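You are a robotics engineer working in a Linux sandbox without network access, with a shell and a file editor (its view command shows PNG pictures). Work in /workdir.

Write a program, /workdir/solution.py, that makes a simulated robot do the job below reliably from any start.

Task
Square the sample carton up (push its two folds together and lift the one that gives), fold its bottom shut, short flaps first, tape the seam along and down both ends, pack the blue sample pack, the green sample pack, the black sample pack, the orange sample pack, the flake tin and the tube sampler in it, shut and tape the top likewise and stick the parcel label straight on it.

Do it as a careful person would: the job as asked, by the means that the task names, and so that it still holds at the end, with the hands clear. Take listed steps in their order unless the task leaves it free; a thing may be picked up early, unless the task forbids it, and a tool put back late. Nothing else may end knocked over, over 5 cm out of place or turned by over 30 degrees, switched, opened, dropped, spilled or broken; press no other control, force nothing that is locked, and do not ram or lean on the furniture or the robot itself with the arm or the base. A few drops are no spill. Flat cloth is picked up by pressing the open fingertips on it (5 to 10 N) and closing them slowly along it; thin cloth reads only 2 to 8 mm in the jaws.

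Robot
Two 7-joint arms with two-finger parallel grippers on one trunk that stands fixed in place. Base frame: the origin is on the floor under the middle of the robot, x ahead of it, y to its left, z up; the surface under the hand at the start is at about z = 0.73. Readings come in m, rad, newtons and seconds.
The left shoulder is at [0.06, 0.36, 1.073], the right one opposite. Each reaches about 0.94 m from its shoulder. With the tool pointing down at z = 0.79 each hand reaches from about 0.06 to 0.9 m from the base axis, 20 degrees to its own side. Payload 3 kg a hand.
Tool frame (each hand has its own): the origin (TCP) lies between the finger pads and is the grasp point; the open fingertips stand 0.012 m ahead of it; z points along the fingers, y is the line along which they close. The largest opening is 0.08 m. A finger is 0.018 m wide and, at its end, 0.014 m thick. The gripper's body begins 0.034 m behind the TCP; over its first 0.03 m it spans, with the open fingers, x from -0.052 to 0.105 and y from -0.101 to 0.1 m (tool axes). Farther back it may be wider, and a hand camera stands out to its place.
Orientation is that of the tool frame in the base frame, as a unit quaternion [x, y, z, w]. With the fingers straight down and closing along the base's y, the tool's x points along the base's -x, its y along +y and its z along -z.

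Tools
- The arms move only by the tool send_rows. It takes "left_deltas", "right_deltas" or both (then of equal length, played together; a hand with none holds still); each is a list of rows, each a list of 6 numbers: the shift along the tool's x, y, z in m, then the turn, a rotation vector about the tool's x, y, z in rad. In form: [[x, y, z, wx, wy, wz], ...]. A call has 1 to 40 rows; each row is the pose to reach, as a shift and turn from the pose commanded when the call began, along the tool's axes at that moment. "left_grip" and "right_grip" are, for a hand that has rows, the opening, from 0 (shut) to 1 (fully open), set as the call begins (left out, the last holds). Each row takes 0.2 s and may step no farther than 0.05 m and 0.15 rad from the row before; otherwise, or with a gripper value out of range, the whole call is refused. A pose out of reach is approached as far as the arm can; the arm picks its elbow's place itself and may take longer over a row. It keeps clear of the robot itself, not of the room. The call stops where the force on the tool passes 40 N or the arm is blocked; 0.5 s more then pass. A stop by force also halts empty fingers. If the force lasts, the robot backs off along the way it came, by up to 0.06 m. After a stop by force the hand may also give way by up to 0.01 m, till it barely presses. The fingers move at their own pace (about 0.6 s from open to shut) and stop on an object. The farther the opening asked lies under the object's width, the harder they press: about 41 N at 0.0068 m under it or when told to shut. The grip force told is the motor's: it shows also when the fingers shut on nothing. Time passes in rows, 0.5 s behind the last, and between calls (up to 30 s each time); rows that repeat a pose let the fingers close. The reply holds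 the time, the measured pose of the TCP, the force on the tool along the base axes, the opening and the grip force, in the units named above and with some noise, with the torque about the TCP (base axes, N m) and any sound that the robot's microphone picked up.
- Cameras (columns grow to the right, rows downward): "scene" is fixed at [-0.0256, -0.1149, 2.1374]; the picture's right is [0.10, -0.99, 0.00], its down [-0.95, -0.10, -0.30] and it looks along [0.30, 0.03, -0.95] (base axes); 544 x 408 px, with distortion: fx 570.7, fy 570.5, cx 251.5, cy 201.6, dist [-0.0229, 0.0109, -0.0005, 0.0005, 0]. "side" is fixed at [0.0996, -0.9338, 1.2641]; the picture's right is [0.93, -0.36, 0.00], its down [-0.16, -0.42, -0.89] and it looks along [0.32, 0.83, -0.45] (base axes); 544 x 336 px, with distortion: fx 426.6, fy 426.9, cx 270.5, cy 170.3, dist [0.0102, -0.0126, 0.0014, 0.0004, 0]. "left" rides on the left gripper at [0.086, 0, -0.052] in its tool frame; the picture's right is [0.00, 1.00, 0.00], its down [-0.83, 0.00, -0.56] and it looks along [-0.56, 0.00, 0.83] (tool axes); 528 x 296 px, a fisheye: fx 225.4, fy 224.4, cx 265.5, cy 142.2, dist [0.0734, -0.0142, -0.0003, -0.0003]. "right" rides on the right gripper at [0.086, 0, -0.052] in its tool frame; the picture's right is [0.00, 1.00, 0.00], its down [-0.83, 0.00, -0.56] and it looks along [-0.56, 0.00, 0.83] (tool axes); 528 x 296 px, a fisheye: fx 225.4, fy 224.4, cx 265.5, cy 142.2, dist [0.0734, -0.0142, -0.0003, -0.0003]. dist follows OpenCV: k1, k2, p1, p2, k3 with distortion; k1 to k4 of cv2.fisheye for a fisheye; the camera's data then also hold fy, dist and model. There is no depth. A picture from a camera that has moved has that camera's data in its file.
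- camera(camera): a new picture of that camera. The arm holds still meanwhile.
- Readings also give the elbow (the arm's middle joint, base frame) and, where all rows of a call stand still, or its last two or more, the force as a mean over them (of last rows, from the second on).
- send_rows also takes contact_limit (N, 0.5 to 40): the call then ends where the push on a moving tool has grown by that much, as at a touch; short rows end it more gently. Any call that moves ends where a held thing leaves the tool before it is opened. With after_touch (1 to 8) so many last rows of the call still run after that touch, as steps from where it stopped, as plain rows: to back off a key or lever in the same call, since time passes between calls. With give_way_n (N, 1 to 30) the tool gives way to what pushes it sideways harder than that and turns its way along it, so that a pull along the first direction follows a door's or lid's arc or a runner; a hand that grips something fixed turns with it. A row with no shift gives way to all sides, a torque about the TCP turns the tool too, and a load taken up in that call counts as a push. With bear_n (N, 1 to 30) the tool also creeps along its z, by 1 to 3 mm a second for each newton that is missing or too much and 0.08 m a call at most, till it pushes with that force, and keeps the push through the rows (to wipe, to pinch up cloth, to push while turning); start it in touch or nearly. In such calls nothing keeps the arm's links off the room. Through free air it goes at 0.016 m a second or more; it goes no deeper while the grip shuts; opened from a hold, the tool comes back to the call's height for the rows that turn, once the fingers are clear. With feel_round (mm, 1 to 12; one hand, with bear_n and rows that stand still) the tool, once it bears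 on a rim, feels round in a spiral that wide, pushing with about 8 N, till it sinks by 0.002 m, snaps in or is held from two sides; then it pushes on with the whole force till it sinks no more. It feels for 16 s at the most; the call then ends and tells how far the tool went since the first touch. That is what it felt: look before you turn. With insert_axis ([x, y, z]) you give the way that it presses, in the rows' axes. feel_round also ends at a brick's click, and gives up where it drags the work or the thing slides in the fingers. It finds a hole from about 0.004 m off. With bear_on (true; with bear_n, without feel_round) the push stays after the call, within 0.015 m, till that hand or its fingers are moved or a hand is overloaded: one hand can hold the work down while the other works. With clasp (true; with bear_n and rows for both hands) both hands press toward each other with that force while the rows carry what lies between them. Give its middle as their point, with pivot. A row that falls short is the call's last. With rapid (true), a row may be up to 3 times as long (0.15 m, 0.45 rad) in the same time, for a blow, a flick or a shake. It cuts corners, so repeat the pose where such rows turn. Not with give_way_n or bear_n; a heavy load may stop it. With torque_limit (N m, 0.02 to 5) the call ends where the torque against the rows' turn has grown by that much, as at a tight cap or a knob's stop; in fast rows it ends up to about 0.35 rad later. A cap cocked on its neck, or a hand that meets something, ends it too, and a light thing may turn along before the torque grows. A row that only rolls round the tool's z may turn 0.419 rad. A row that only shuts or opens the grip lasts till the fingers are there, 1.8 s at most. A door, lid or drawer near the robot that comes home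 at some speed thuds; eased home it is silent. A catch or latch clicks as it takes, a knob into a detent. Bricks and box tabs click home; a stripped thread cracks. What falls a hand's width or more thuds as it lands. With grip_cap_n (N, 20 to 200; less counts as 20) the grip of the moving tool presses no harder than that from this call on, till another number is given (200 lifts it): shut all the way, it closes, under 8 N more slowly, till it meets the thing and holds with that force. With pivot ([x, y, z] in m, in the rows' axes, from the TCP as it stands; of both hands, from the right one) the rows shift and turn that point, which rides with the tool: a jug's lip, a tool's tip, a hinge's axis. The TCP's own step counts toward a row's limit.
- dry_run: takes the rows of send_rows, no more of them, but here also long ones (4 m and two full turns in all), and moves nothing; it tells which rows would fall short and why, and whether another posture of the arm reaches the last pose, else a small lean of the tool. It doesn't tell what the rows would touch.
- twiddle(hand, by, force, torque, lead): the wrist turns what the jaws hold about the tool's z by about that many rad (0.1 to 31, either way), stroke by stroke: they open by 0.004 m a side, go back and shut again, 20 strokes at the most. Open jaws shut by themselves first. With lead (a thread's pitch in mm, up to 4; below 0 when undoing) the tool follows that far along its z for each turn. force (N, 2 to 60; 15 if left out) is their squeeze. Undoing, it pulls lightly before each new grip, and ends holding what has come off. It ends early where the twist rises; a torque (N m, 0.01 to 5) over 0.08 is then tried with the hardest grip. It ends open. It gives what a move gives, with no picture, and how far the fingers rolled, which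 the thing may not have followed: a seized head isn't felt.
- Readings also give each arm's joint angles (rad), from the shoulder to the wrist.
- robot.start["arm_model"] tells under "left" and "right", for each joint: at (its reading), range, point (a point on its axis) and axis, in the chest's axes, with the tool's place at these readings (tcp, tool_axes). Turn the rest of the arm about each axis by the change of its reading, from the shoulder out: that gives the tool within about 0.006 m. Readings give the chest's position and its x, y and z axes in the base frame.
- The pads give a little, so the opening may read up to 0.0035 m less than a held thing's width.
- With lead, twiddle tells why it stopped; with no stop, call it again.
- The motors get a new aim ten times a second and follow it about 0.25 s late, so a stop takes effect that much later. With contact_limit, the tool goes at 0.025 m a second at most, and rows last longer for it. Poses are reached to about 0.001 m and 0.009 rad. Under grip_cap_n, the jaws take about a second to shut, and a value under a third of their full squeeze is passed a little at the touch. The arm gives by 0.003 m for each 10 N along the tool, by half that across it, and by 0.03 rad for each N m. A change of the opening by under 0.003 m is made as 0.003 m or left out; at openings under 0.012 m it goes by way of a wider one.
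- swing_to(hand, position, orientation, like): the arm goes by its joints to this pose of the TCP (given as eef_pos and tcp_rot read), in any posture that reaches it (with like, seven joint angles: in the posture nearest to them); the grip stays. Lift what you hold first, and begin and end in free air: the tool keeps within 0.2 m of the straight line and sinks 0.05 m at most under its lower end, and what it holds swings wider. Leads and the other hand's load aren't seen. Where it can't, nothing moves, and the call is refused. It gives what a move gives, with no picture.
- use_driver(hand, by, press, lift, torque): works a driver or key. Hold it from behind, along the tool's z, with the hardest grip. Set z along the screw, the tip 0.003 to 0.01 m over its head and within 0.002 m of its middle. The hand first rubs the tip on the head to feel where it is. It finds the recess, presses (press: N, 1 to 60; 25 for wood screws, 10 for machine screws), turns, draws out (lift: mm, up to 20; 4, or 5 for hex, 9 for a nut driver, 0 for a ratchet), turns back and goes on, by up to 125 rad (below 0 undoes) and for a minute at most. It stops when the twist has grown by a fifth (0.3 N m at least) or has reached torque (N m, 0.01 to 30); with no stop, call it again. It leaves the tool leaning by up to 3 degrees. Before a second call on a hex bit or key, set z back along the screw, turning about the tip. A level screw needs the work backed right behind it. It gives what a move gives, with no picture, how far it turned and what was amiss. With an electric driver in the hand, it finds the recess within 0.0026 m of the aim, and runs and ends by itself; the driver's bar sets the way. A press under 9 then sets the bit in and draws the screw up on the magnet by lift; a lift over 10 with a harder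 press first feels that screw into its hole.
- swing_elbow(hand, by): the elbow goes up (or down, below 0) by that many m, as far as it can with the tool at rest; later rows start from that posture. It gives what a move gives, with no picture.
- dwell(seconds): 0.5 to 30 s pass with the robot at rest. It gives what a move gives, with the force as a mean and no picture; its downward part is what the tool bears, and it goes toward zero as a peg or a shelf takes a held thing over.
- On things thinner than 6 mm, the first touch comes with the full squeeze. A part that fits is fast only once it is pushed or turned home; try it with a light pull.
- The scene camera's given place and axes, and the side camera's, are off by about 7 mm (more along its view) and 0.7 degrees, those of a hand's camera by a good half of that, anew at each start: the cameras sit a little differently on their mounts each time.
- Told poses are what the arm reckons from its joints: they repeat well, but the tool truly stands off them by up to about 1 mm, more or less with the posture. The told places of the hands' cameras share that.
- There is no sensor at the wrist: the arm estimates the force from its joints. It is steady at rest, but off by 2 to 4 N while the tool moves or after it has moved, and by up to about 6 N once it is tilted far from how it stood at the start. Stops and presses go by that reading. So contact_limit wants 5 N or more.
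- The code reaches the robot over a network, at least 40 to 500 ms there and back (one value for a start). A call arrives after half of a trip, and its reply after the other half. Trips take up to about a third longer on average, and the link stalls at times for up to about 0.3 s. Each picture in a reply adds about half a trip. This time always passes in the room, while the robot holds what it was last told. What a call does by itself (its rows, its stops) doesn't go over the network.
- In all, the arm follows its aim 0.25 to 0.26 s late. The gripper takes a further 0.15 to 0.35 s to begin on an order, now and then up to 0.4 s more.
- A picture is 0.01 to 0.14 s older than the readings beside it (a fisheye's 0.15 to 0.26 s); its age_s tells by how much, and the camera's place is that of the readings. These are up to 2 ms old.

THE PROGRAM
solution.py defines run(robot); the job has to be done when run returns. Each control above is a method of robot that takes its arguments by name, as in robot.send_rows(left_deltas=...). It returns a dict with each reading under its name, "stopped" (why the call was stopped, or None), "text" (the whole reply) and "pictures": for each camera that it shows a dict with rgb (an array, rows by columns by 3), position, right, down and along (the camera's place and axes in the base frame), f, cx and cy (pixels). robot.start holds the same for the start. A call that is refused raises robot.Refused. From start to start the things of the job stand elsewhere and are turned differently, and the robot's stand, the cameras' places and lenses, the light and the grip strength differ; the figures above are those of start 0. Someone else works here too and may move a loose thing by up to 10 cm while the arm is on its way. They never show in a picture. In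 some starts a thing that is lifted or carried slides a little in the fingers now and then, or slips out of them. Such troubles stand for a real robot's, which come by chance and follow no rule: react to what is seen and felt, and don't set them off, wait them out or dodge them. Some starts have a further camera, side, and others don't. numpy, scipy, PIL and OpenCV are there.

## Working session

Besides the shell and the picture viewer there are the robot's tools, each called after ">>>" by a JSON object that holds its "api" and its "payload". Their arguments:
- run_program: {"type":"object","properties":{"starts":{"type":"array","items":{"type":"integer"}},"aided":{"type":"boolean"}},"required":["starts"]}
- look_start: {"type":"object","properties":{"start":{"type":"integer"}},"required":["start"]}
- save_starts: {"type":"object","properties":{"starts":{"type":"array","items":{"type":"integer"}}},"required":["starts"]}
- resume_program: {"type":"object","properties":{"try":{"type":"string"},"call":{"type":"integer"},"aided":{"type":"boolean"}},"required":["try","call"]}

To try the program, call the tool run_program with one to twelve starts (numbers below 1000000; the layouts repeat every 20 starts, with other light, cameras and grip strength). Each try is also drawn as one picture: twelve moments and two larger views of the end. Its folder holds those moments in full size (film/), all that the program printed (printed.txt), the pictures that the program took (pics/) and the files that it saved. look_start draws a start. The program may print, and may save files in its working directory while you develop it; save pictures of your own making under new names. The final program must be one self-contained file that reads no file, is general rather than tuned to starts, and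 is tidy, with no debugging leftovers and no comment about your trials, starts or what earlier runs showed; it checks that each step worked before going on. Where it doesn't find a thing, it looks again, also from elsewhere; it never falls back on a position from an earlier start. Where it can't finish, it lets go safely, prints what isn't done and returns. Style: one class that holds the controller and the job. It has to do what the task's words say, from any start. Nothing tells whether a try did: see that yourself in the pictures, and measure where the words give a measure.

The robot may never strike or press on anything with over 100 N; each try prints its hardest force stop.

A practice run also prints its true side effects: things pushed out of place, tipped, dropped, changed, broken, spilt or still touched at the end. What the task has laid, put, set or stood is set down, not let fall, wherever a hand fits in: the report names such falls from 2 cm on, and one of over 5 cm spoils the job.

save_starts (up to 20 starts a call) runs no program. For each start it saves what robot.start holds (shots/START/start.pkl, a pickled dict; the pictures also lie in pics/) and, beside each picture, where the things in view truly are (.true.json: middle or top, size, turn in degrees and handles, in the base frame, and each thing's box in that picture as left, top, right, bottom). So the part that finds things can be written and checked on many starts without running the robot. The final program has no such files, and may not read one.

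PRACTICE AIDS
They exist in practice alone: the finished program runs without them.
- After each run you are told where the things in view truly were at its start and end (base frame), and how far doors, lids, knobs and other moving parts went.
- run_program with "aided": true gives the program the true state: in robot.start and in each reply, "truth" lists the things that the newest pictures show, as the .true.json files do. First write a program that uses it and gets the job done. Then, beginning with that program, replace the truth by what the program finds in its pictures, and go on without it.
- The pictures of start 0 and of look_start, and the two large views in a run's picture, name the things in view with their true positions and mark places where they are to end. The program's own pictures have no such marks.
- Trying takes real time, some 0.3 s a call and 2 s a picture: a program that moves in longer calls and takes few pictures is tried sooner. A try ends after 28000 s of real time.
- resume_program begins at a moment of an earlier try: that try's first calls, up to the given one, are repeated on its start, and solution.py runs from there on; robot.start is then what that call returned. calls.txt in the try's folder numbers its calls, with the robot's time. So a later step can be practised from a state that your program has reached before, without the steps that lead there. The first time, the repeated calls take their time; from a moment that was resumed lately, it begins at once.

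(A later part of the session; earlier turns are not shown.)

```bash
cd /workdir; cat src/p2_see* src/p3_find*
```

```text
    # ------------------------------------------------------------------ seeing

    def read_picture(self, name, picture):
        """A picture with its colours told from the table top's, and a mask of what is free to see."""
        rgb = cv2.GaussianBlur(picture['rgb'].astype(np.float32), (0, 0), 0.6)
        log = np.log(rgb + 8)
        hue = np.dstack([log[..., 0] - log[..., 1], log[..., 2] - log[..., 1]])
        rows, columns = np.indices(hue.shape[:2])
        free = np.ones(hue.shape[:2], bool)
        if name in HANDS:
            aside, below = np.abs(columns - picture['cx']), rows - picture['cy']
            fingers = (below > 0.26 * picture['f']) & (aside > (self.opening(name) - 0.01) * 4.8 * picture['f'])
            if self.reading[name + '_grip_force'] > 1.5 and self.opening(name) > 0.04:
                fingers |= (below > -0.2 * picture['f']) & (aside < 0.42 * picture['f'])
            free = ~fingers & (np.hypot(aside, below) < 1.12 * picture['f'])
        green = free & (np.abs(hue - (-0.16, -0.11)) < (0.11, 0.13)).all(2) & (rgb[..., 1] > 45)
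        if green.mean() > 0.06 or name not in self.table_hue:
            self.table_hue[name] = np.median(hue[green], 0) if green.any() else vec(-0.16, -0.11)
        level = np.median(rgb[..., 1][green]) if green.any() else 110
        return dict(picture, name=name, free=free, hue=(hue - self.table_hue[name]).astype(np.float32),
                    light=log[..., 1] - np.float32(np.log(level + 8)))

    def camera_pose(self, view, mount=None):
        """A camera's place and axes, put right by what is known of how it sits on its mount."""
        mount = self.mount.get(view['name'], np.zeros(6)) if mount is None else mount
        axes = np.column_stack([view['right'], view['down'], view['along']])
        return view['position'] + axes @ mount[:3], axes @ Rotation.from_rotvec(mount[3:]).as_matrix()

    def project(self, view, points, mount=None):
        eye, axes = self.camera_pose(view, mount)
        x, y, z = np.moveaxis((points - eye) @ axes, -1, 0)
        k = view['dist']
        if view.get('model') == 'fisheye':
            radius = np.hypot(x, y) + 1e-12
            angle = np.minimum(np.arctan2(radius, z), 1.5)
            scale = angle * np.polyval([*k[3::-1], 1], angle ** 2) / radius
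        else:
            z = np.maximum(z, 0.01)
            scale = np.polyval([k[1], k[0], 1], (x * x + y * y) / z ** 2) / z
        return np.stack([view['cx'] + view['f'] * x * scale, view['cy'] + view['fy'] * y * scale], -1)

    @staticmethod
    def sample(image, pixels):
        flat = pixels.reshape(-1, pixels.shape[-2], 2).astype(np.float32)
        values = cv2.remap(image.astype(np.float32), flat, None, cv2.INTER_LINEAR)
        return values.reshape(pixels.shape[:-1] + image.shape[2:])

    def values_at(self, views, measure, points):
        """A measure of the pictures at points in the room, and whether any picture shows them."""
        total = seen = 0
        for view in views:
            pixels = self.project(view, points)
            free = self.sample(view['free'], pixels) > 0.99
            total, seen = total + free * self.sample(measure(view), pixels), seen + free
        return total / np.maximum(seen, 1), seen > 0

    @staticmethod
    def hued(view, hue, spread):
        return np.exp(-((view['hue'] - np.float32(hue)) ** 2).sum(2) / (2 * spread ** 2))

    def brown(self, view):
        """1 on card, wood and all that is redder, 0 on the table top."""
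        return np.clip(view['hue'] @ vec(*CARD_HUE) / (vec(*CARD_HUE) ** 2).sum(), 0, 1.2)

    def search(self, views, measure, height, size, around, reach, yaws, step=0.003, rim=0.012, taken=()):
        """The place and turn at which a level rectangle holds most of a measure, and its rim least, away from places taken."""
        span = np.arange(0, reach + np.hypot(*size[:2]) / 2 + rim, step)
        span = np.r_[-span[:0:-1], span]
        grid = np.stack(np.broadcast_arrays(around[0] + span, around[1] + span[:, None], height), -1)
        values, seen = self.values_at(views, measure, grid)
        layers = np.dstack([values * seen, seen]).astype(np.float32)
        inner = tuple(2 * int(s / step / 2) + 1 for s in size[:2])
        outer = tuple(n + 2 * int(round(rim / step)) for n in inner)
        middle, best = len(span) // 2, (-np.inf, None)
        for yaw in yaws:
            turned = cv2.warpAffine(layers, cv2.getRotationMatrix2D((middle, middle), yaw, 1), layers.shape[:2])
            inside = cv2.boxFilter(turned, -1, inner, normalize=False)
            border = cv2.boxFilter(turned, -1, outer, normalize=False) - inside
            score = inside[..., 0] / np.prod(inner) - border[..., 0] / np.maximum(border[..., 1], 1)
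            score[np.hypot(span, span[:, None]) > reach] = -np.inf
            places = around[:2] + heading(yaw)[:2] * span[:, None] + heading(yaw + 90)[:2] * span[:, None, None]
            for place in taken:
                score[np.linalg.norm(places - place[:2], axis=2) < 0.04] = -np.inf
            if score.max() > best[0]:
                best = (score.max(), vec(*places.reshape(-1, 2)[score.argmax()], yaw))
        return best

    def outline_points(self, view, blocks, mount, spacing):
        """Points on the blocks' outline in a view: block, place in it, pixel, and the way out there."""
        owners, places, runs = [], [], []
        for owner, halves in enumerate(blocks[:, 4]):
            for axis in np.flatnonzero(halves > spacing / 2):
                count = int(2 * halves[axis] / spacing)
                edge = [(t, a, b) for t in (2 * np.arange(count) + 1) / count - 1 for a in (-1, 1) for b in (-1, 1)]
                places.append(np.roll(edge, axis, 1))
                owners += [owner] * len(edge)
                runs += [blocks[owner, 1 + axis]] * len(edge)
        owners, places, runs = np.array(owners), np.vstack(places), np.array(runs)
        points = self.block_points(blocks, owners, places)
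        eye = self.camera_pose(view, mount)[0]
        aside = np.cross(unit(points - eye), runs)
        slanted = np.linalg.norm(aside, axis=1) > 0.3
        aside = unit(aside + 1e-9)
        one, other = (meets(eye, points + aside * gap - eye, blocks) for gap in (0.0002, -0.0002))
        aside *= np.where(one, -1, 1)[:, None]
        keep = slanted & (one != other) & ~meets(eye, points + aside * 0.007 - eye, blocks)
        pixels, ahead, beside = (self.project(view, (points + shift)[keep], mount)
                                 for shift in (0, runs * 0.001, aside * 0.001))
        out = unit(ahead - pixels + 1e-12) @ [[0, 1], [-1, 0]]
        out *= np.sign(((beside - pixels) * out).sum(1, keepdims=True))
        return owners[keep], places[keep], pixels, out

    @staticmethod
    def block_points(blocks, owners, places):
        return blocks[owners, 0] + np.einsum('ni,nij->nj', places * blocks[owners, 4], blocks[owners, 1:4])

    def edge_offsets(self, view, image, pixels, out, reach):
        """How far out from each pixel the image steps down, how high the step is, and if it can be seen."""
        offsets = np.arange(-reach - 2, reach + 2.01, 0.5)
        lines = pixels[:, None] + offsets[:, None] * out[:, None]
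        sideways = (out @ [[0, 1], [-1, 0]])[:, None]
        profile, bright = (np.mean([self.sample(layer, lines + sideways * s) for s in (-1.2, 0, 1.2)], 0)
                           for layer in (image, np.exp(view['light'])))
        free = self.sample(view['free'], lines).min(1) > 0.99
        steps, sharp = (sum(line[:, 4 - k:-4 - k] - line[:, 4 + k:len(offsets) - 4 + k] for k in (1, 2, 3, 4)) / 4
                        for line in (profile, profile * bright))
        offsets = offsets[4:-4]
        peak = (steps * np.exp(-(offsets / reach) ** 2 / 2)).argmax(1)
        near = np.abs(offsets - offsets[peak, None]) < 1.6
        # Hue alone puts an edge too far toward its darker side; weighted by brightness it does not.
        weights = near * (np.maximum(sharp - 0.6 * (sharp * near).max(1, keepdims=True), 0) + 1e-6)
        return weights @ offsets / weights.sum(1), (steps * near).max(1), free

    def fit(self, views, measure, shape, start, spread, reaches=(8, 5, 3, 2), spacing=0.008, calibrate=False):
        """Fit the outline of shape(*values) to the edges of a measure of the pictures.

        Gives the values, and the share of the outline in view that lies on such an edge.
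        With calibrate, the cameras' seats on their mounts are fitted too.
        """
        names = sorted({view['name'] for view in views})
        count = len(start)
        prior = np.concatenate([start] + [np.zeros(6) if calibrate else self.mount[name] for name in names])
        spread = np.r_[spread, [0.003, 0.003, 0.007, 0.006, 0.006, 0.006] * len(names) * calibrate]
        values, images, share = prior.copy(), [measure(view) for view in views], 0

        def mount(view, trial):
            return trial[count:].reshape(-1, 6)[names.index(view['name'])]

        for reach in reaches:
            blocks, found, shown = shape(*values[:count]), [], 0
            for view, image in zip(views, images):
                owners, places, pixels, out = self.outline_points(view, blocks, mount(view, values), spacing)
                if len(owners):
                    offsets, heights, free = self.edge_offsets(view, image, pixels, out, reach)
                    good = free & (heights > 0.2)
                    shown += free.sum()
                    found.append((view, owners[good], places[good], (pixels + offsets[:, None] * out)[good], out[good]))
            if sum(len(entry[1]) for entry in found) < 6:
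                return values[:count], 0

            def misses(trial):
                blocks = shape(*trial[:count])
                return np.concatenate([((self.project(view, self.block_points(blocks, owners, places), mount(view, trial))
                                         - edge) * out).sum(1) for view, owners, places, edge, out in found])

            miss = misses(values)
            nudges = np.eye(len(spread), len(values)) * spread[:, None] * 0.01
            slopes = np.column_stack([misses(values + nudge) - miss for nudge in nudges]) * 100
            away, change = (values - prior)[:len(spread)] / spread, np.zeros(len(spread))
            for width in np.geomspace(reach, max(reach / 5, 0.5), 6):
                weighted = slopes.T / (1 + ((miss + slopes @ change) / width) ** 2) ** 2
                change = -np.linalg.solve(weighted @ slopes + np.eye(len(spread)), weighted @ miss + away)
            values[:len(spread)] += change * spread
            share = (np.abs(miss + slopes @ change) < 1.2).sum() / max(shown, 1)
        if calibrate:
            self.mount.update(zip(names, values[count:].reshape(-1, 6)))
        return values[:count], share


    def seek(self, views, measure, shape, start, reach, turns, step=0.01):
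        """Shift and turn shape(x, y, yaw, ...) to where a measure is highest within its outline and lowest without."""
        span = np.arange(-reach, reach + 1e-6, step)
        shifts = np.array([(x, y, 0) for x in span for y in span if np.hypot(x, y) <= reach + 1e-6])
        scores = np.zeros((len(turns), len(shifts)))
        for view, (row, turn) in product(views, enumerate(turns)):
            blocks = shape(*start[:2], start[2] + turn, *start[3:])
            owners, places, _, out = self.outline_points(view, blocks, None, 0.025)
            if len(owners):
                pixels = self.project(view, self.block_points(blocks, owners, places) + shifts[:, None])
                for gap in (-6, -2.5, 2.5, 6):
                    free = self.sample(view['free'], pixels + out * gap) * self.sample(view['free'], pixels - out * gap)
                    scores[row] -= np.sign(gap) * (free * self.sample(measure(view), pixels + out * gap)).mean(1)
        row, column = np.unravel_index(scores.argmax(), scores.shape)
        return start + np.r_[shifts[column, :2], turns[row], np.zeros(len(start) - 3)]

    # ------------------------------------------------------------------ finding things

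    @staticmethod
    def painted(view, *paints):
        """1 where the nearest of the known colours is one of these."""
        if 'paints' not in view:
            apart = (np.dstack([view['hue'], view['light']])[:, :, None] - np.float32([*PAINTS.values()])) * (1, 1, 0.25)
            nearness = np.exp(-(apart ** 2).sum(3) / 0.03) + 1e-30
            view['paints'] = dict(zip(PAINTS, np.moveaxis(nearness / nearness.sum(2, keepdims=True), 2, 0)))
        return sum(view['paints'][paint] for paint in set(paints))

    def foreign(self, view):
        """1 on whatever has neither the table top's colour nor that of wood and card."""
        return 1 - np.maximum(self.hued(view, CARD_HUE, 0.13), self.hued(view, (0, 0), 0.07))

    def red(self, view):
        return np.clip((view['hue'][..., 0] - 0.45) / 0.3, 0, 1) * np.clip((view['hue'][..., 1] + 0.35) / 0.2, 0, 1)

    def white(self, view):
        return np.clip(view['light'] / 0.4, 0, 1.2) * self.hued(view, WHITE_HUE, 0.2)

    def picture(self, hand):
        return self.read_picture(hand, self.call('camera', camera=hand)['pictures'][hand])

    def look(self, targets, azimuths, tilt, distance, holding=()):
        """Views of a target for each hand that has one, from the first side that is well within reach."""
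        def build(*sides):
            return {hand: [viewpoint(targets[hand], side, tilt, distance)] for hand, side in zip(targets, sides)}

        self.begin(build, azimuths, 0.08, holding)
        return [self.picture(hand) for hand in targets]

    def find_flat_carton(self, views, around, reach):
        """Middle of the lower long wall and the turn toward the fold that gives, or None."""
        size = (LENGTH + WIDTH + CARD, WALL + 2 * FLAP)
        score, (x, y, yaw) = self.search(views, self.brown, TABLE + 0.008, size, around, reach, range(0, 180, 3), 0.005, 0.015)
        if score < 0.45:
            return None
        # The slit between the upper flaps lies nearer to the fold that stays.
        slits = np.array([[[vec(x, y, TABLE + 0.008) + spin(Z, yaw + turn) @ (along, across, 0)
                            for across in np.r_[-0.12:-0.06:0.005, 0.06:0.12:0.005]]
                           for along in np.arange(-0.05, -0.02, 0.001)] for turn in (0, 180)])
        light = self.values_at(views, lambda view: view['light'], slits)[0].mean(2)
        yaw += 180 * (light.min(1) - np.median(light, 1)).argmin()
        return vec(*(vec(x, y, 0) - heading(yaw) * WIDTH / 2)[:2], wrap(yaw), 2)

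    def refit(self, views, measure, shape, guess, spread, least, **options):
        """Fit a shape where it is expected and, if it is not there, wherever it may have been moved. None if nowhere."""
        values, share = self.fit(views, measure, shape, guess, spread, **options)
        if share < least + 0.15:
            moved = self.seek(views, measure, shape, guess, 0.13, range(-24, 25, 6))
            values, share = max((values, share), self.fit(views, measure, shape, moved, spread, **options), key=lambda f: f[1])
        self.note('refit', values, share)
        return values if share > least else None

    def find_board(self, views, around):
        def covered(view):
            return 1 - self.hued(view, (0, 0), 0.1)

        guess = self.search(views, covered, TABLE + BOARD[2], BOARD, around, 0.15, range(0, 180, 3), 0.005, 0.015)[1]
        return self.fit(views, covered, flat_blocks(TABLE, BOARD), guess, (0.005, 0.005, 3), (5, 3, 2))[0]

    def find_goods(self, views, item, around, reach, foot=None):
        """Place and turn of one of the goods and the height that it lies at, or None."""
        name, size, paint, least = item

        def looks(view):
            return self.painted(view, paint, 'white') + self.painted(view, paint) * 0.15 / least * (paint != 'white')

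        taken = [place for other, place in self.goods.items() if other != name and place is not None]
        score, guess = self.search(views, looks, (foot or TABLE + BOARD[2]) + size[2], size, around, reach, range(0, 180, 5),
                                   rim=0.009, taken=taken)
        on_board = meets(vec(*guess[:2], 1), -Z[None], flat_blocks(TABLE, BOARD)(*self.places['board']))[0]
        foot = foot or TABLE + BOARD[2] * on_board
        place, share = self.fit(views, self.foreign, flat_blocks(foot, size), guess, (0.005, 0.005, 4), (4, 3, 2), 0.005)
        top = vec(*place[:2], foot + size[2]) + np.array(list(product(*np.outer(size[:2], np.linspace(-0.45, 0.45, 12)), [0]))) @ spin(Z, -place[2])
        marked = self.values_at(views, lambda view: self.painted(view, paint), top)[0].mean()
        self.note(name, place, score, share, marked)
        return np.r_[place, foot] if score > 0.58 and share > 0.45 and marked > least else None

    def find_gun(self, views, around, reach):
        """Place of the red disc on the tape gun's roll and the gun's turn, or None."""
        score, guess = self.search(views, self.red, GUN_LEVEL + 0.023, (0.055, 0.055), around, reach, (0,), rim=0.02)
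        guess = self.seek(views, self.red, gun_blocks, guess, 0.005, range(-180, 180, 6), 0.005)
        place, share = self.fit(views, self.red, gun_blocks, guess, (0.01, 0.01, 5), (6, 4, 3, 2), 0.006)
        self.note('gun', place, score, share)
        return place if score > 0.4 and share > 0.4 else None

    def find_label(self, views, around, reach):
        """Place of the label's middle on its feeder and its turn, or None."""
        score, guess = self.search(views, self.white, TABLE + FEEDER, LABEL, around, reach, range(-45, 46, 3))
        place, share = self.fit(views, self.white, flat_blocks(TABLE + FEEDER, (*LABEL, 0.0004)), guess,
                                (0.005, 0.005, 4), (4, 3, 2), 0.005)
        self.note('label', place, score, share)
        return place if score > 0.4 and share > 0.4 else None

    def find_leaflet(self, views, around):
        guess = self.seek(views, self.white, leaflet_blocks, vec(*around[:2], 0), 0.15, range(-20, 21, 4), 0.0125)
        return self.fit(views, self.white, leaflet_blocks, guess, (0.02, 0.02, 5), (6, 4, 3), 0.015)[0]

    def note(self, *items):
        pass
```

```bash
cd /workdir; cat src/p4_job* 
```

```text
    # ------------------------------------------------------------------ surveying

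    def survey(self):
        """Find the flat carton, fit the hand cameras' seats on its outline, and find what stands around it."""
        for ahead in (0.47, 0.38, 0.58):
            self.approach({hand: [(vec(ahead, 0, 1.23) + OUTWARD[hand] * 0.22, lean(X, 15, -X))] for hand in HANDS}, 0.08)
            above = [self.picture(hand) for hand in HANDS]
            guess = self.find_flat_carton(above, vec(ahead + 0.08, -0.05), 0.3)
            if guess is not None:
                middle = vec(*guess[:2], TABLE) + heading(guess[2]) * WIDTH / 2
                views = self.look({hand: middle + OUTWARD[hand] * 0.27 for hand in HANDS}, [(180, 180), (150, 210)], 0, 0.3)
                views += self.look(dict.fromkeys(HANDS, middle), [(100, 265), (125, 235)], 0, 0.42)
                self.lying, share = self.fit(views, self.brown, lying_carton, guess, (0.02, 0.02, 5, 0.01),
                                             (9, 6, 4, 3, 2, 2), calibrate=True)
                self.note('flat', self.lying, share, self.mount)
                self.places = {'board': self.find_board(above[:1] + views[:1], middle + Y * 0.3),
                               'gun': self.find_gun(views[1::2], middle - Y * 0.25, 0.2),
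                               'label': self.find_label(above[1:] + views[1:2], middle - Y * 0.42, 0.2)}
                if share > 0.6 and all(place is not None for place in self.places.values()):
                    self.places['leaflet'] = self.find_leaflet(above, vec(self.places['board'][0] + 0.225, middle[1] + 0.05))
                    self.note(self.places)
                    return self.mark_things()
        raise RuntimeError('the things of the job were not all found')

    def mark_things(self):
        """Put blocks round the things that the arms have to keep clear of."""
        gun, label = self.places['gun'], self.places['label']
        self.things.update(
            board=flat_blocks(TABLE, (*BOARD[:2], 0.04))(*self.places['board']),
            gun=np.array([level_block(*gun[:2], gun[2] + turn, TABLE, (0.102, 0.06, 0.055)) for turn in (0, 60, 120)]
                         + [level_block(*(gun - spin(Z, gun[2]) @ (0.04, 0.026, 0))[:2], gun[2], TABLE, (0.3, 0.04, 0.045))]),
            feeder=flat_blocks(TABLE, (0.14, 0.12, FEEDER))(*(label + heading(label[2]) * 0.02)),
            leaflet=leaflet_blocks(*self.places['leaflet'], 0.15))

    def view_carton(self, shape, guess, spread, hands=HANDS):
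        """Look at the carton from both sides, and from others if it is not made out. Gives the shape's values."""
        sides = [(120, 240), (90, 270), (150, 210), (60, 300)]
        for attempt in range(3):
            middle = shape(*guess)[:, 0].mean(0)
            views = self.look(dict.fromkeys(hands, middle), sides[attempt:], 0, 0.38 + 0.03 * attempt)
            values = self.refit(views, self.brown, shape, guess, spread, 0.45, reaches=(10, 6, 4, 3, 2))
            if values is not None:
                return values
        raise RuntimeError('the carton was not found')

    # ------------------------------------------------------------------ setting the carton up

    def make_room(self):
        """Slide the flat carton, if need be, till the fingers fit in at both folds. Tells which hand pushes, and its tilt."""
        outline = [(ahead, aside, 0.02) for ahead, half in ((-0.137, 0.045), (0.298, 0.016), (0.262, 0.13), (-0.112, 0.13))
                   for aside in np.linspace(-half, half, 9)]
        for _ in range(3):
            root, axes = vec(*self.lying[:2], TABLE), spin(Z, self.lying[2])
            shifts = sorted(product(np.r_[-0.01:0.02:0.005, 0.02:0.09:0.02], np.arange(-4, 5) * 0.015, [0]), key=np.linalg.norm)
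            gaps = self.clearance(root + (np.array(shifts)[:, None] + outline) @ axes.T).min(1)
            shifts = [axes @ shift for shift, gap in zip(shifts, gaps) if gap > 0.001 + 0.002 * any(np.round(shift, 4))]
            shift, *pushing = self.rank(
                lambda by, *rest: {hand: way[2::4] for hand, way in squaring_plan(self.lying + np.r_[by, 0], *rest).items()},
                product(shifts, HANDS[::-1], (12, -12)), enough=0.25)[0]
            if np.linalg.norm(shift) < 0.001:
                return pushing
            self.drag(root + axes @ (WIDTH / 2, 0, 0.008), shift)
            self.lying = self.view_carton(lying_carton, self.lying + np.r_[shift, 0], (0.01, 0.01, 4, 0.01))
        raise RuntimeError('there is no room at the folds')

    def drag(self, point, shift):
        def build(hand, turn):
            return {hand: pressing(point, heading(turn), 0, 1) + pressing(point + shift, heading(turn), 0, 1)[1:]}

        (hand, way), = self.begin(build, product(HANDS, (180, 90, 270)), 0.08).items()
        self.move({hand: way[1:2]})
        self.bear(hand, 8)
        self.shift(hand, shift, step=0.008, bear_n=8)
        self.shift(hand, Z * 0.05)

    def square_up(self):
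        """Push the folds together, lift the one that gives, and bend the creases on till the carton stays square."""
        pusher, tilt = self.make_room()
        root, along = vec(*self.lying[:2], TABLE), heading(self.lying[2])
        stop, plan = OTHER[pusher], squaring_plan(self.lying, pusher, tilt)
        self.approach(plan, {pusher: 0, stop: 0.064})
        self.move(portion(plan, 1, 2), rest=1)
        if self.move(portion(plan, 2, 3), step=0.006, contact_limit=7):
            raise RuntimeError('something lies beside a fold')
        self.move(portion(plan, 3, 4), step=0.004, rest=1)
        self.move(portion(plan, 4), step=0.008)
        self.bear(pusher, 24)
        top = shifted((self.aim[pusher][0], frame(-Z, -along)), -along * 0.125)
        top[0][2] = TABLE + WIDTH + 2 * CARD + TIP
        self.move({stop: [shifted(self.aim[stop], Z * 0.02 - along * 0.008), shifted(top, Z * 0.03 - along * 0.19), shifted(top, Z * 0.03)]})
        self.move({stop: [shifted(top, Z * 0.003)]}, step=0.01)
        self.bear(stop, 22)
        self.move({pusher: [shifted(self.aim[pusher], Z * 0.01 + along * 0.01), shifted(self.aim[pusher], Z * 0.12 + along * 0.06)]})
        self.lying[:2] += along[:2] * ((top[0] - root) @ along + 0.014)
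        self.overbend(stop, 99)

    def overbend(self, hand, corner):
        """With the fingertips on the upper wall, bend the carton on as far as it goes, and let it spring back."""
        def way(angles, lifts):
            return [shifted(start, (along * np.cos(angle) + Z * np.sin(angle) - slant) * WIDTH + Z * lift)
                    for angle, lift in zip(np.radians(angles), lifts)]

        start, along = self.aim[hand], heading(self.lying[2])
        slant = along * np.cos(np.radians(corner)) + Z * np.sin(np.radians(corner))
        self.move({hand: way(np.linspace(corner, 135, 6), np.linspace(0, 0.001, 6))}, step=0.008)
        self.call('dwell', seconds=10)
        self.move({hand: way((128, 120, 110, 100, 100), (0.002, 0.004, 0.007, 0.01, 0.06))}, step=0.01)
        self.lying = self.view_carton(lying_carton, vec(*self.lying[:3], 90), (0.01, 0.01, 4, 8))

    def stand_up(self):
        """Stand the squared carton on its top flaps where every later step is within reach."""
        self.station = self.choose_place(partial(station_stages, self.lying), range(15, 70, 5))
        foot, along = vec(*self.station[:2], TABLE), heading(self.station[2])
        (hand, way), = self.begin(partial(stand_up_plan, self.lying, foot, along), PINCHES, 0.032).items()
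        self.move({hand: way[1:2]})
        self.move({hand: way[2:3]}, step=0.015, rest=1)
        if self.squeeze(hand, 0) < 0.001:
            raise RuntimeError('the flap was not caught')
        self.move({hand: way[3:-1]}, step=0.025, turn=0.1)
        self.move({hand: way[-1:]}, step=0.008, rest=1)
        self.squeeze(hand, 0.032)
        self.shift(hand, -self.aim[hand][1][:, 2] * 0.05)
        self.rim_height, self.standing = HIGH_RIM, vec(*foot[:2], bearing(along), 90, 0, 0, 0, 0)
        self.see_carton()

    # ------------------------------------------------------------------ folding

    def carton_shape(self, *values):
        return standing_carton(self.rim_height, *values)

    def carton_axes(self):
        """The middle of the standing carton's rim, and the directions along and across its seam."""
        along = heading(self.standing[2])
        return vec(*self.standing[:2], TABLE + self.rim_height), along, np.cross(Z, along)

    def see_carton(self, flaps=None, hands=HANDS):
        guess = self.standing if flaps is None else np.r_[self.standing[:4], flaps]
        self.standing = self.view_carton(self.carton_shape, guess, (0.01, 0.01, 4, 3, 10, 10, 10, 10), hands)
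        return self.carton_axes()

    def work_astride(self, turn, points, seconds, leave, apart=0, goal=None):
        """Both hands go through the points at two facing sides of the carton, stay so long and leave by other points.

        With a goal, they slide the carton there before they leave.
        """
        def build(side, *stages):
            plans = [astride(vec(*place[:2], TABLE + self.rim_height), heading(place[2] + side), points, apart) for place, points in stages]
            return {hand: [pose for plan in plans for pose in plan[hand]] for hand in HANDS}

        start = self.standing[:3].copy()
        goal = start if goal is None else vec(*goal[:2], start[2] + wrap(goal[2] - start[2], 180))
        slide = [(place, points[-1:]) for place in np.linspace(start, goal, 6)[1:] if (goal != start).any()]
        side, = self.rank(lambda side: build(side, (start, points), *slide), zip((turn, turn + 180)))[0]
        plan = build(side, (start, points))
        self.approach(build(side, (start, points), *slide), 0 if apart else 0.048)
        self.move(portion(plan, 1, 2), step=0.02)
        self.move(portion(plan, 2), step=0.008)
        self.call('dwell', seconds=seconds)
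        if slide:
            self.move(build(side, *slide), step=0.008, turn=0.05, rest=1)
            self.standing[:3] = goal
        self.move(build(side, (goal, leave)), step=0.025)

    def spread_flaps(self, turn, goal=None):
        """Bend the long flaps (turn 90) or the short ones (0) out of the way. With a goal, slide the carton there by them."""
        half = (WIDTH if turn else LENGTH) / 2
        self.work_astride(turn, spreading(half), 1, [(half + 0.05, 0.13, 20)], goal=goal)
        self.standing[4 + (turn == 0)::2] = -58
        self.see_carton()

    def fold_bottom(self):
        """Bend the short flaps in so far that they stay down, and fold the long ones over them."""
        self.work_astride(0, closing(LENGTH / 2, 0.028, 15) + [(0.074, -0.034, 15)], 10, [(0.08, 0.02, 15), (0.15, 0.13, 10)])
        points = closing(WIDTH / 2, 0.088, 30)
        # Where the long flaps meet the edges of the short ones, these slip down only if they are given time.
        points[5:8] = *np.linspace(points[5], points[6], 45), *np.linspace(points[6], points[7], 30)
        self.work_astride(90, points, 10, [(0.05, 0.05, 30), (0.1, 0.14, 30)], 10)
        self.see_carton([45, 80, 45, 80])

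    def fold_top(self):
        """Fold the short flaps in, and hold them down on the goods while the long ones go over them."""
        self.work_astride(90, FLAP_HOLD, 0.5, FLAP_HOLD[:1], goal=self.station)
        rim, along, across = self.see_carton()
        end, side, holder = self.rank(lambda end, side, holder: folding_plan(rim, along * end, across * side, holder), FOLDS)[0]
        along, across = along * end, across * side
        plan = astride(rim, along * OUTWARD[holder][1], closing(LENGTH / 2, 0.088, 15) + [(0.074, -0.004, 15)])
        self.approach(plan, 0.048)
        self.move(portion(plan, 1, 2), step=0.02)
        self.move(portion(plan, 2), step=0.008)
        self.call('dwell', seconds=8)
        for hand, way, grip, step, force in long_flap_stages(rim, along, across, holder):
            self.move({hand: way}, grip, step)
            if force:
                self.bear(hand, force)
        self.call('dwell', seconds=10)
        self.move(astride(rim, across * OUTWARD[holder][1], [(0.05, 0.05, 30), (0.1, 0.14, 30)]), step=0.02)
        self.see_carton([45, 80, 45, 80])
```

```bash
cd /workdir; cat src/p4b* src/p4c* src/p5*; cat dev/harness.py dev/build.py dev/lg.sh dev/ed.py
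```

```text
    # ------------------------------------------------------------------ taping

    def take_gun(self):
        """Look at the tape gun from over its handle, take it and lift it."""
        for _ in range(4):
            grip = gun_grip(self.places['gun'])
            self.approach({'right': [shifted(grip, Z * 0.13), shifted(grip, Z * 0.05)]}, 0.048)
            place = self.find_gun([self.picture('right')], self.places['gun'], 0.13)
            if place is None:
                place = self.find_gun(self.look({'right': grip[0]}, zip((180, 150, 210)), 0, 0.42), self.places['gun'], 0.25)
            if place is None:
                continue
            self.places['gun'] = place
            if np.linalg.norm(gun_grip(place)[0] - grip[0]) > 0.015:
                continue
            grip = gun_grip(place)
            self.move({'right': [shifted(grip, Z * 0.04), grip]}, step=0.015, rest=2)
            if abs(self.squeeze('right', 0) - 0.022) < 0.004:
                self.picture('right')
                self.things.pop('gun', None)
                self.radii['right'], self.seat = LADEN, SEAT
                self.shift('right', Z * 0.05, step=0.01)
                self.shift('right', Z * 0.3, step=0.03)
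                return
            self.squeeze('right', 0.048)
            self.shift('right', Z * 0.1)
        raise RuntimeError('the tape gun could not be taken')

    def put_gun_back(self):
        grip = gun_grip(self.places['gun'], self.seat)
        self.approach({'right': [shifted(grip, Z * 0.35), shifted(grip, Z * 0.1)]})
        self.move({'right': [shifted(grip, Z * 0.025)]}, step=0.03, rest=2)
        self.move({'right': [shifted(grip, -Z * 0.002)]}, step=0.004, contact_limit=6)
        self.squeeze('right', 0.048)
        self.shift('right', Z * 0.13)
        self.radii['right'] = BARE
        self.mark_things()

    def lean_on(self, plan, holds, angles):
        """The left hand comes down on the carton in one of the ways that leave room for the gun, and bears on it.

        Its fingers follow the long flaps through these angles: fingers that slid on them would drag the carton.
        """
        def build(*hold):
            pose = plan(*hold)['left'][0]
            return {'left': [shifted(pose, Z * 0.1), pose]}

        low = self.begin(build, self.rank(plan, holds), 0.078, ('right',))['left'][1]
        for angle in np.radians(angles):
            width = WIDTH - 2 * (0.068 * np.sin(angle) - CARD * np.cos(angle))
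            self.move({'left': [shifted(low, Z * (0.068 * np.cos(angle) - 0.002))]}, width, 0.015)
        self.bear('left', 22)

    def see_seam(self):
        """Tell from the left hand's picture, as it holds the flaps shut, just where the carton and its seam are."""
        views = [self.picture('left')]
        self.standing = self.fit(views, self.brown, self.carton_shape, np.r_[self.standing[:4], [90] * 4],
                                 (0.01, 0.01, 4) + (0.1,) * 5, (24, 16, 10, 6, 4, 3, 2))[0]
        rim, along, across = self.carton_axes()
        ends, part = np.array(list(product(np.arange(-0.015, 0.0151, 0.0005), repeat=2))), np.linspace(0, 1, 45)[:, None]
        lines = rim + Z * CARD + along * (part - 0.5) * 0.21 + across * (ends @ np.c_[1 - part, part].T)[..., None]
        light = self.values_at(views, lambda view: view['light'] - cv2.blur(view['light'], (9, 9)), lines)[0].mean(1)
        near, far = ends[light.argmin()]
        self.note('seam', self.standing, near, far, light.min())
        if light.min() < -0.06:
            self.standing[:3] += (*across[:2] * (near + far) / 2, np.degrees((far - near) / 0.21))
        self.note('seam', self.standing)

    def stand_back(self, across):
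        self.move({'left': [shifted(self.aim['left'], Z * 0.03), shifted(self.aim['left'], Z * 0.08 + across * 0.08)]})
        self.park('left')

    def roll(self, points, step=0.006):
        rim, along, _ = self.carton_axes()
        self.move({'right': stroke(rim, along, points, self.seat)}, step=step, turn=0.04)
        return self.reading['text']

    def feel_roller(self):
        """Touch a flap beside the seam with the roller, to learn how far it stands out of the hand."""
        rim, along, across = self.carton_axes()
        high, low = stroke(rim - across * 0.045, along, [(0.095, 0.028, 80), (0.095, 0, 80)], self.seat)
        self.move({'right': [shifted(high, Z * 0.03), high]}, step=0.02, rest=3)
        free = self.force('right')[2]
        if not self.move({'right': [low]}, step=0.002, contact_limit=6):
            raise RuntimeError('the roller did not meet the carton')
        height = self.pose('right')[0][2] - low[0][2] + (self.force('right')[2] - free) * 0.00005
        self.note('roller', height - CARD - 0.0125)
        self.seat = shifted(self.seat, X * (CARD + 0.0125 - height))
        self.roll([(0.12, 0.04, 85), (0.15, 0.03, 88)], 0.02)

    def tape_seam(self):
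        """Run the tape up the far end, along the seam and down the near end while the left hand steadies the carton."""
        self.park('left')
        self.take_gun()
        self.picture('right')
        rim, along, across = self.see_carton(hands=('left',))
        self.park('left')
        self.approach({'right': stroke(rim, along, FAR_END[:2] + SEAM + NEAR_END[-1:])})
        self.lean_on(partial(far_end_plan, rim, along), FAR_END_HOLDS, (40, 48, 56, 64, 72, 80, 88))
        self.see_seam()
        self.picture('right')
        self.feel_roller()
        self.roll(FAR_END[1:2], 0.025)
        self.roll(FAR_END[2:3], 0.004)
        self.roll(FAR_END[3:4])
        self.roll(FAR_END[4:7], 0.003)
        self.roll(FAR_END[7:])
        self.stand_back(across)
        self.roll(SEAM)
        self.lean_on(partial(near_end_plan, *self.carton_axes()[:2]), NEAR_END_HOLDS, (60, 88))
        self.roll(NEAR_END[:2], 0.003)
        self.roll(NEAR_END[2:4], 0.003)
        self.roll(NEAR_END[4:5], 0.003)
        self.roll(NEAR_END[5:])
        for point in CUT:
            if 'snap' in self.roll([point]):
                break
        self.roll([(-0.16, -0.05, 48)], 0.01)
        self.roll([(-0.16, 0.1, 55)], 0.025)
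        self.picture('right')
        self.stand_back(across)
        self.put_gun_back()

    # ------------------------------------------------------------------ turning over

    def turn_over(self):
        """Slide the carton round till its long walls face the hands, clasp it between them and roll it over."""
        self.work_astride(0, TOP_HOLD, 0.5, [(0.1, 0.1, 15)], goal=self.choose_place(turning_stages, (0, -10, 10)))
        rim, _, across = self.see_carton([90] * 4)
        plan = turn_over_plan(rim - Z * HIGH_RIM, across)
        self.approach({hand: [shifted(way[0], Z * 0.15), *way] for hand, way in plan.items()}, 0.056)
        self.move(portion(plan, 0, 2), step=0.02)
        self.move(portion(plan, 2, 3), step=0.004, rest=10, bear_n=10, clasp=True)
        self.move(portion(plan, 3, 4), step=0.006, bear_n=10, clasp=True)
        self.move(portion(plan, 4, 10), step=0.015, turn=0.08, bear_n=10, clasp=True)
        self.move(portion(plan, 10, -2), step=0.015, turn=0.08, bear_n=10, clasp=True)
        self.move(portion(plan, -2, -1), step=0.005, rest=1, bear_n=10, clasp=True)
        self.move(portion(plan, -1), step=0.01)
        self.move({hand: [shifted(way[-1], Z * 0.2)] for hand, way in plan.items()})
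        self.rim_height = LOW_RIM
        self.see_carton([0] * 4)


    # ------------------------------------------------------------------ packing

    def see_goods(self, items, around, distance=0.33):
        """Look down on a place and find goods there."""
        views = self.look({'left': vec(*around[:2], TABLE)}, zip((110, 145, 180)), -30, distance)
        for item in items:
            self.goods[item[0]] = self.find_goods(views, item, around, 0.75 * distance)

    def grip_gently(self, width):
        """The goods crush in a full grip, or when the jaws meet them at speed: close on them in small steps."""
        for spare in (0.0044, 0.0012, -0.002):
            self.squeeze('left', width + spare)
        return self.holds_goods()

    def holds_goods(self):
        return self.reading['left_grip_force'] > 1.5

    def take_goods(self, index):
        """Look at one of the goods from over it, take it and lift it."""
        def grip(turn, *heights):
            x, y, yaw, level = self.goods[name]
            return {'left': gripping(vec(x, y, level + size[2]), heading(yaw + turn), heights)}

        name, size, *_ = item = GOODS[index]
        for attempt in range(6):
            known = self.goods.get(name)
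            if known is None:
                self.see_goods([item], self.places['board'] - Y * 0.06 * attempt, 0.33 + 0.02 * attempt)
                continue
            turns = sorted((0, 180), key=lambda turn: abs(wrap(known[2] + turn - 135)))
            turn, = self.rank(lambda turn: grip(turn, 0.12, -BITE, 0.21), zip(turns), enough=0.3)[0]
            self.approach(grip(turn, 0.12, -BITE, 0.21), 0.08)
            place = self.goods[name] = self.find_goods([self.picture('left')], item, known, 0.12)
            if place is None:
                continue
            place[2] = known[2] + wrap(place[2] - known[2], 180)
            if np.linalg.norm(place[:2] - known[:2]) > 0.025 or abs(place[2] - known[2]) > 15:
                continue
            self.move(grip(turn, 0.02), size[1] + 0.018, 0.03, rest=1)
            if not self.move(grip(turn, -BITE), step=0.005, contact_limit=8) and self.grip_gently(size[1]):
                self.move(grip(turn, 0.01), step=0.008)
                self.move(grip(turn, 0.21), step=0.03)
                return
            self.squeeze('left', size[1] + 0.018)
            self.shift('left', Z * 0.1)
        raise RuntimeError(f'the {name} could not be taken')

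    def over_stack(self, index):
        """Bring the left hand over a stack and make sure of the carton's place. Gives the way down, and the view."""
        for _ in range(3):
            rim, along, _ = self.carton_axes()
            self.approach({'left': packing_way(rim - Z * LOW_RIM, along, index)})
            views = [self.picture('left')]
            if self.confirm_carton(views):
                rim, along, _ = self.carton_axes()
                return packing_way(rim - Z * LOW_RIM, along, index), views
        raise RuntimeError('the carton does not stay in its place')

    def confirm_carton(self, views):
        """Tell whether the carton is about where it was last seen. Either way, learn where it is."""
        before = self.standing
        values, share = self.fit(views, self.brown, self.carton_shape, before, (0.005, 0.005, 3, 0.1, 3, 3, 3, 3), (10, 6, 4, 3, 2))
        self.note('confirm', values, share)
        if share < 0.45:
            self.see_carton()
            return False
        self.standing = values
        return np.linalg.norm(values[:2] - before[:2]) < 0.01

    def lay_goods(self, index):
        way, _ = self.over_stack(index)
        self.move({'left': way[1:2]}, step=0.03, rest=1)
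        self.move({'left': way[2:]}, step=0.005, contact_limit=7)
        self.note('short', self.pose('left')[0] - way[-1][0])
        self.squeeze('left', GOODS[index][1][1] + 0.013)
        self.move({'left': way[2::-1]}, step=0.025)

    def is_packed(self, index):
        """Look into the carton for one of the goods."""
        way, views = self.over_stack(index)
        return self.find_goods(views, GOODS[index], way[-1][0], 0.07, TABLE + 2 * CARD + PACK[2] * (index // 2)) is not None

    def pack_one(self, index):
        self.take_goods(index)
        self.lay_goods(index)
        self.note('packed', self.is_packed(index))

    def pack(self):
        """Put the goods in, in their order, on two stacks."""
        self.spread_flaps(90, self.choose_place(packing_stages, range(15, 65, 10), 0.35))
        self.spread_flaps(0)
        self.park('right')
        self.see_goods(GOODS[::-1], self.places['board'])
        for index in range(len(GOODS)):
            self.pack_one(index)
    def choose_place(self, stages, yaws, from_board=0.25):
        """Where between the board and the gun the carton is to stand, and how turned, for every stage to be within reach."""
        board, gun = self.places['board'], self.places['gun']
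        feet = [vec(x, y, TABLE) for x in board[0] + np.arange(-0.075, 0.07, 0.025)
                for y in np.arange(board[1] - from_board, gun[1] + 0.2, -0.025)]
        ring = np.array([heading(angle) * 0.147 + Z * 0.035 for angle in range(0, 360, 10)])
        places = list(product([foot for foot in feet if self.clearance(foot + ring).min() > 0.005], yaws))
        if not places:
            raise RuntimeError('there is no room for the carton')
        plans, room, log = [stages(foot, heading(yaw)) for foot, yaw in places], np.ones(len(places)), []
        kept = np.arange(len(places))
        while (options := [next(plans[index], None) for index in kept])[0]:
            rooms = self.rate_plans(sum(options, []), alone=True)[0].reshape(len(kept), -1).max(1)
            room[kept] = np.minimum(room[kept], rooms) + 0.02 * rooms
            log.append(dict(zip(kept, rooms)))
            kept = kept[np.argsort(-room[kept])][:max(8, int(min(len(kept) * 0.6, (room[kept] > 0.1).sum())))]
        self.note('places', len(places), places[kept[0]], np.array([l[kept[0]] for l in log]).round(1))
        foot, yaw = places[kept[0]]
        return vec(*foot[:2], yaw)


import base64, os, sys, pickle, time, traceback
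np.set_printoptions(precision=4, suppress=True, linewidth=220)


class Dev(Packer):
    count = 0

    def note(self, *items):
        with open('log.txt', 'a') as f:
            print(*[round(float(i), 3) if isinstance(i, (float, np.floating)) else i for i in items], file=f)

    def call(self, control, **a):
        before = {h: (self.joints(h), self.aim[h]) for h in HANDS}
        try:
            reply = Packer.call(self, control, **a)
        except self.robot.Refused as e:
            self.note('   REFUSED', control, e)
            raise
        self.count += 1
        if control == 'send_rows' and not reply['stopped']:
            for h in HANDS:
                if len(a.get(h + '_deltas', [])) > 3: pickle.dump((h, *before[h], a[h + '_deltas'], self.joints(h)), open('ik.pkl', 'ab'))
        f, names = sys._getframe(1), []
        while f and f.f_code.co_name not in ('run', 'attempt') and len(names) < 3:
            if f.f_code.co_name not in ('move', 'shift', '<listcomp>'): names.append(f.f_code.co_name)
            f = f.f_back
        odd = [l for l in reply.get('text', '').split('\n') if l and not l.startswith(('t:', 'left_', 'right_', 'chest', 'taken', 'right joints', 'left joints', 'truth', 'stops so far'))]
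        hands = [h for h in HANDS if h + '_deltas' in a or a.get('hand') == h]
        self.note('#%d %.0fs %s %s' % (self.count, self.reading['t'], '<'.join(names), a.get('camera', '')),
                  *['%s p%s F%s o%.4f' % (h[0], self.pose(h)[0].round(4), self.force(h).round(1), self.opening(h)) for h in hands], ' / '.join(odd)[:260])
        if control == 'camera':
            self.shots = getattr(self, 'shots', []) + [dict(n=self.count, name=a['camera'], pic=reply['pictures'][a['camera']], opening={h: self.opening(h) for h in HANDS},
                                                            truth=reply.get('truth'), mount=dict(self.mount), hue=dict(self.table_hue))]
            pickle.dump(self.shots[-1], open('shot%03d.pkl' % self.count, 'wb')); self.shots = []
        T = {t['name']: t for t in reply.get('truth') or []}
        old = getattr(self, 'ang', None); old = old if isinstance(old, dict) else {}
        ang = {''.join(w[0].upper() if w in ('bottom', 'top') else w[0] for w in n.split()[2:4]): round(t['now']) for n, t in sorted(T.items()) if 'now' in t and 'carton' in n}
        if 'sample carton' in T: ang['c'] = '%s,%s,%s' % (T['sample carton']['centre'], T['sample carton']['yaw'], T['sample carton']['tilt'])
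        if 'sample carton inside' in T: ang['in'] = T['sample carton inside']['top']
        for n, t in T.items():
            if 'gun' in n and self.radii['right'] is LADEN and control == 'camera': ang['gun'] = '%s,%s,%s,inhand%s' % (t['centre'], t['yaw'], t['tilt'], ((vec(*t['handles'][0]) - self.pose('right')[0]) @ self.pose('right')[1]).round(4))
        for t in reply.get('truth') or []:
            if t['name'] in ('sample pack', 'flake tin', 'tube sampler') and hasattr(self, 'standing') and self.goods:
                rim, al, ac = self.carton_axes(); d = vec(*t['centre']) - rim
                if np.hypot(*d[:2]) < 0.14: ang['%s%d%+d' % (t['name'][-4:], round((d[2] + 0.086) / 0.023), np.sign(d @ al))] = '%.3f,%.3f,%.3f,y%.0f,t%d' % (d @ al, d @ ac, t['centre'][2], wrap(t['yaw'] - self.standing[2], 180), t['tilt'])
            if t['name'] == 'parcel label' and t['centre'][1] > -0.45: ang['label'] = '%s,%s,%s' % (t['centre'], t['yaw'], t['tilt'])
        new = {k: v for k, v in ang.items() if old.get(k) != v and k != 'bw'}
        if new: self.note('      T', *['%s=%s' % (k, str(v).replace(' ', '')) for k, v in new.items()])
        self.ang = {**old, **ang}
        return reply


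def run(robot):
    job = Dev(robot) if STATE is None else Dev.__new__(Dev)
    if STATE is not None:
        job.__dict__.update(pickle.loads(base64.b64decode(STATE)))
        job.robot = robot
        job.__dict__.setdefault('radii', dict.fromkeys(HANDS, BARE)); job.__dict__.setdefault('goods', {})
    for name in STEPS:
        t0 = time.process_time()
        job.note('==== ' + name[:60].replace('\n', ' '))
        try:
            exec(name if name.startswith('job') else 'job.' + name, dict(globals(), job=job))
        except Exception:
            e = sys.exc_info(); print('FAILED in', name[:40], repr(e[1]), [(f.name, f.lineno) for f in traceback.extract_tb(e[2])][2:]); job.note('FAILED', repr(e[1]))
            name = None
        state = {k: v for k, v in job.__dict__.items() if k != 'robot'}
        state['reading'] = {k: v for k, v in job.reading.items() if k not in ('pictures', 'truth')}
        pickle.dump(state, open('state%03d.pkl' % job.count, 'wb'))
        if name is None: break
        print(name[:40], 'done: call', job.count, 't=%.0f' % job.reading['t'], 'cpu %.1f' % (time.process_time() - t0))
#!/usr/bin/env python3
# build.py [-r TRY CALL] step step ...   (no steps: final program)
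import sys,os,base64,py_compile
a=sys.argv[1:]; state=None
if a and a[0]=='-r':
    state=base64.b64encode(open('/workdir/runs/%s/state%03d.pkl'%(a[1],int(a[2])),'rb').read()).decode(); a=a[3:]
a=['job;'+'\n'+open(x[1:]).read() if x[0]=='@' else x for x in a]
src=''.join(open('/workdir/src/'+f).read() for f in sorted(os.listdir('/workdir/src')) if f.endswith('.py'))
src+=open('/workdir/dev/harness.py').read()+'\n\nSTEPS = %r\nSTATE = %r\n'%([s if '(' in s or s.startswith('job') else s+'()' for s in a],state)
open('/workdir/solution.py','w').write(src); py_compile.compile('/workdir/solution.py',doraise=True)
#!/bin/bash
d=$(ls -d /workdir/runs/* | tail -${1:-1} | head -1); echo $d; grep -v "picture<" $d/log.txt | sed -e "s/ o0\.0[0-9]*//g" -e 's/<<module>//' -e 's/  */ /g' | cut -c1-${2:-190}
def sub(f,a,b,n=1):
    f='/workdir/src/'+f; s=open(f).read(); assert s.count(a)>=1,(f,a); open(f,'w').write(s.replace(a,b) if n==0 else s.replace(a,b,n))
def cut(f,a,b,new):
    f='/workdir/src/'+f; s=open(f).read(); i=s.index(a); j=s.index(b,i+1) if b else len(s); open(f,'w').write(s[:i]+new+s[j:])
```

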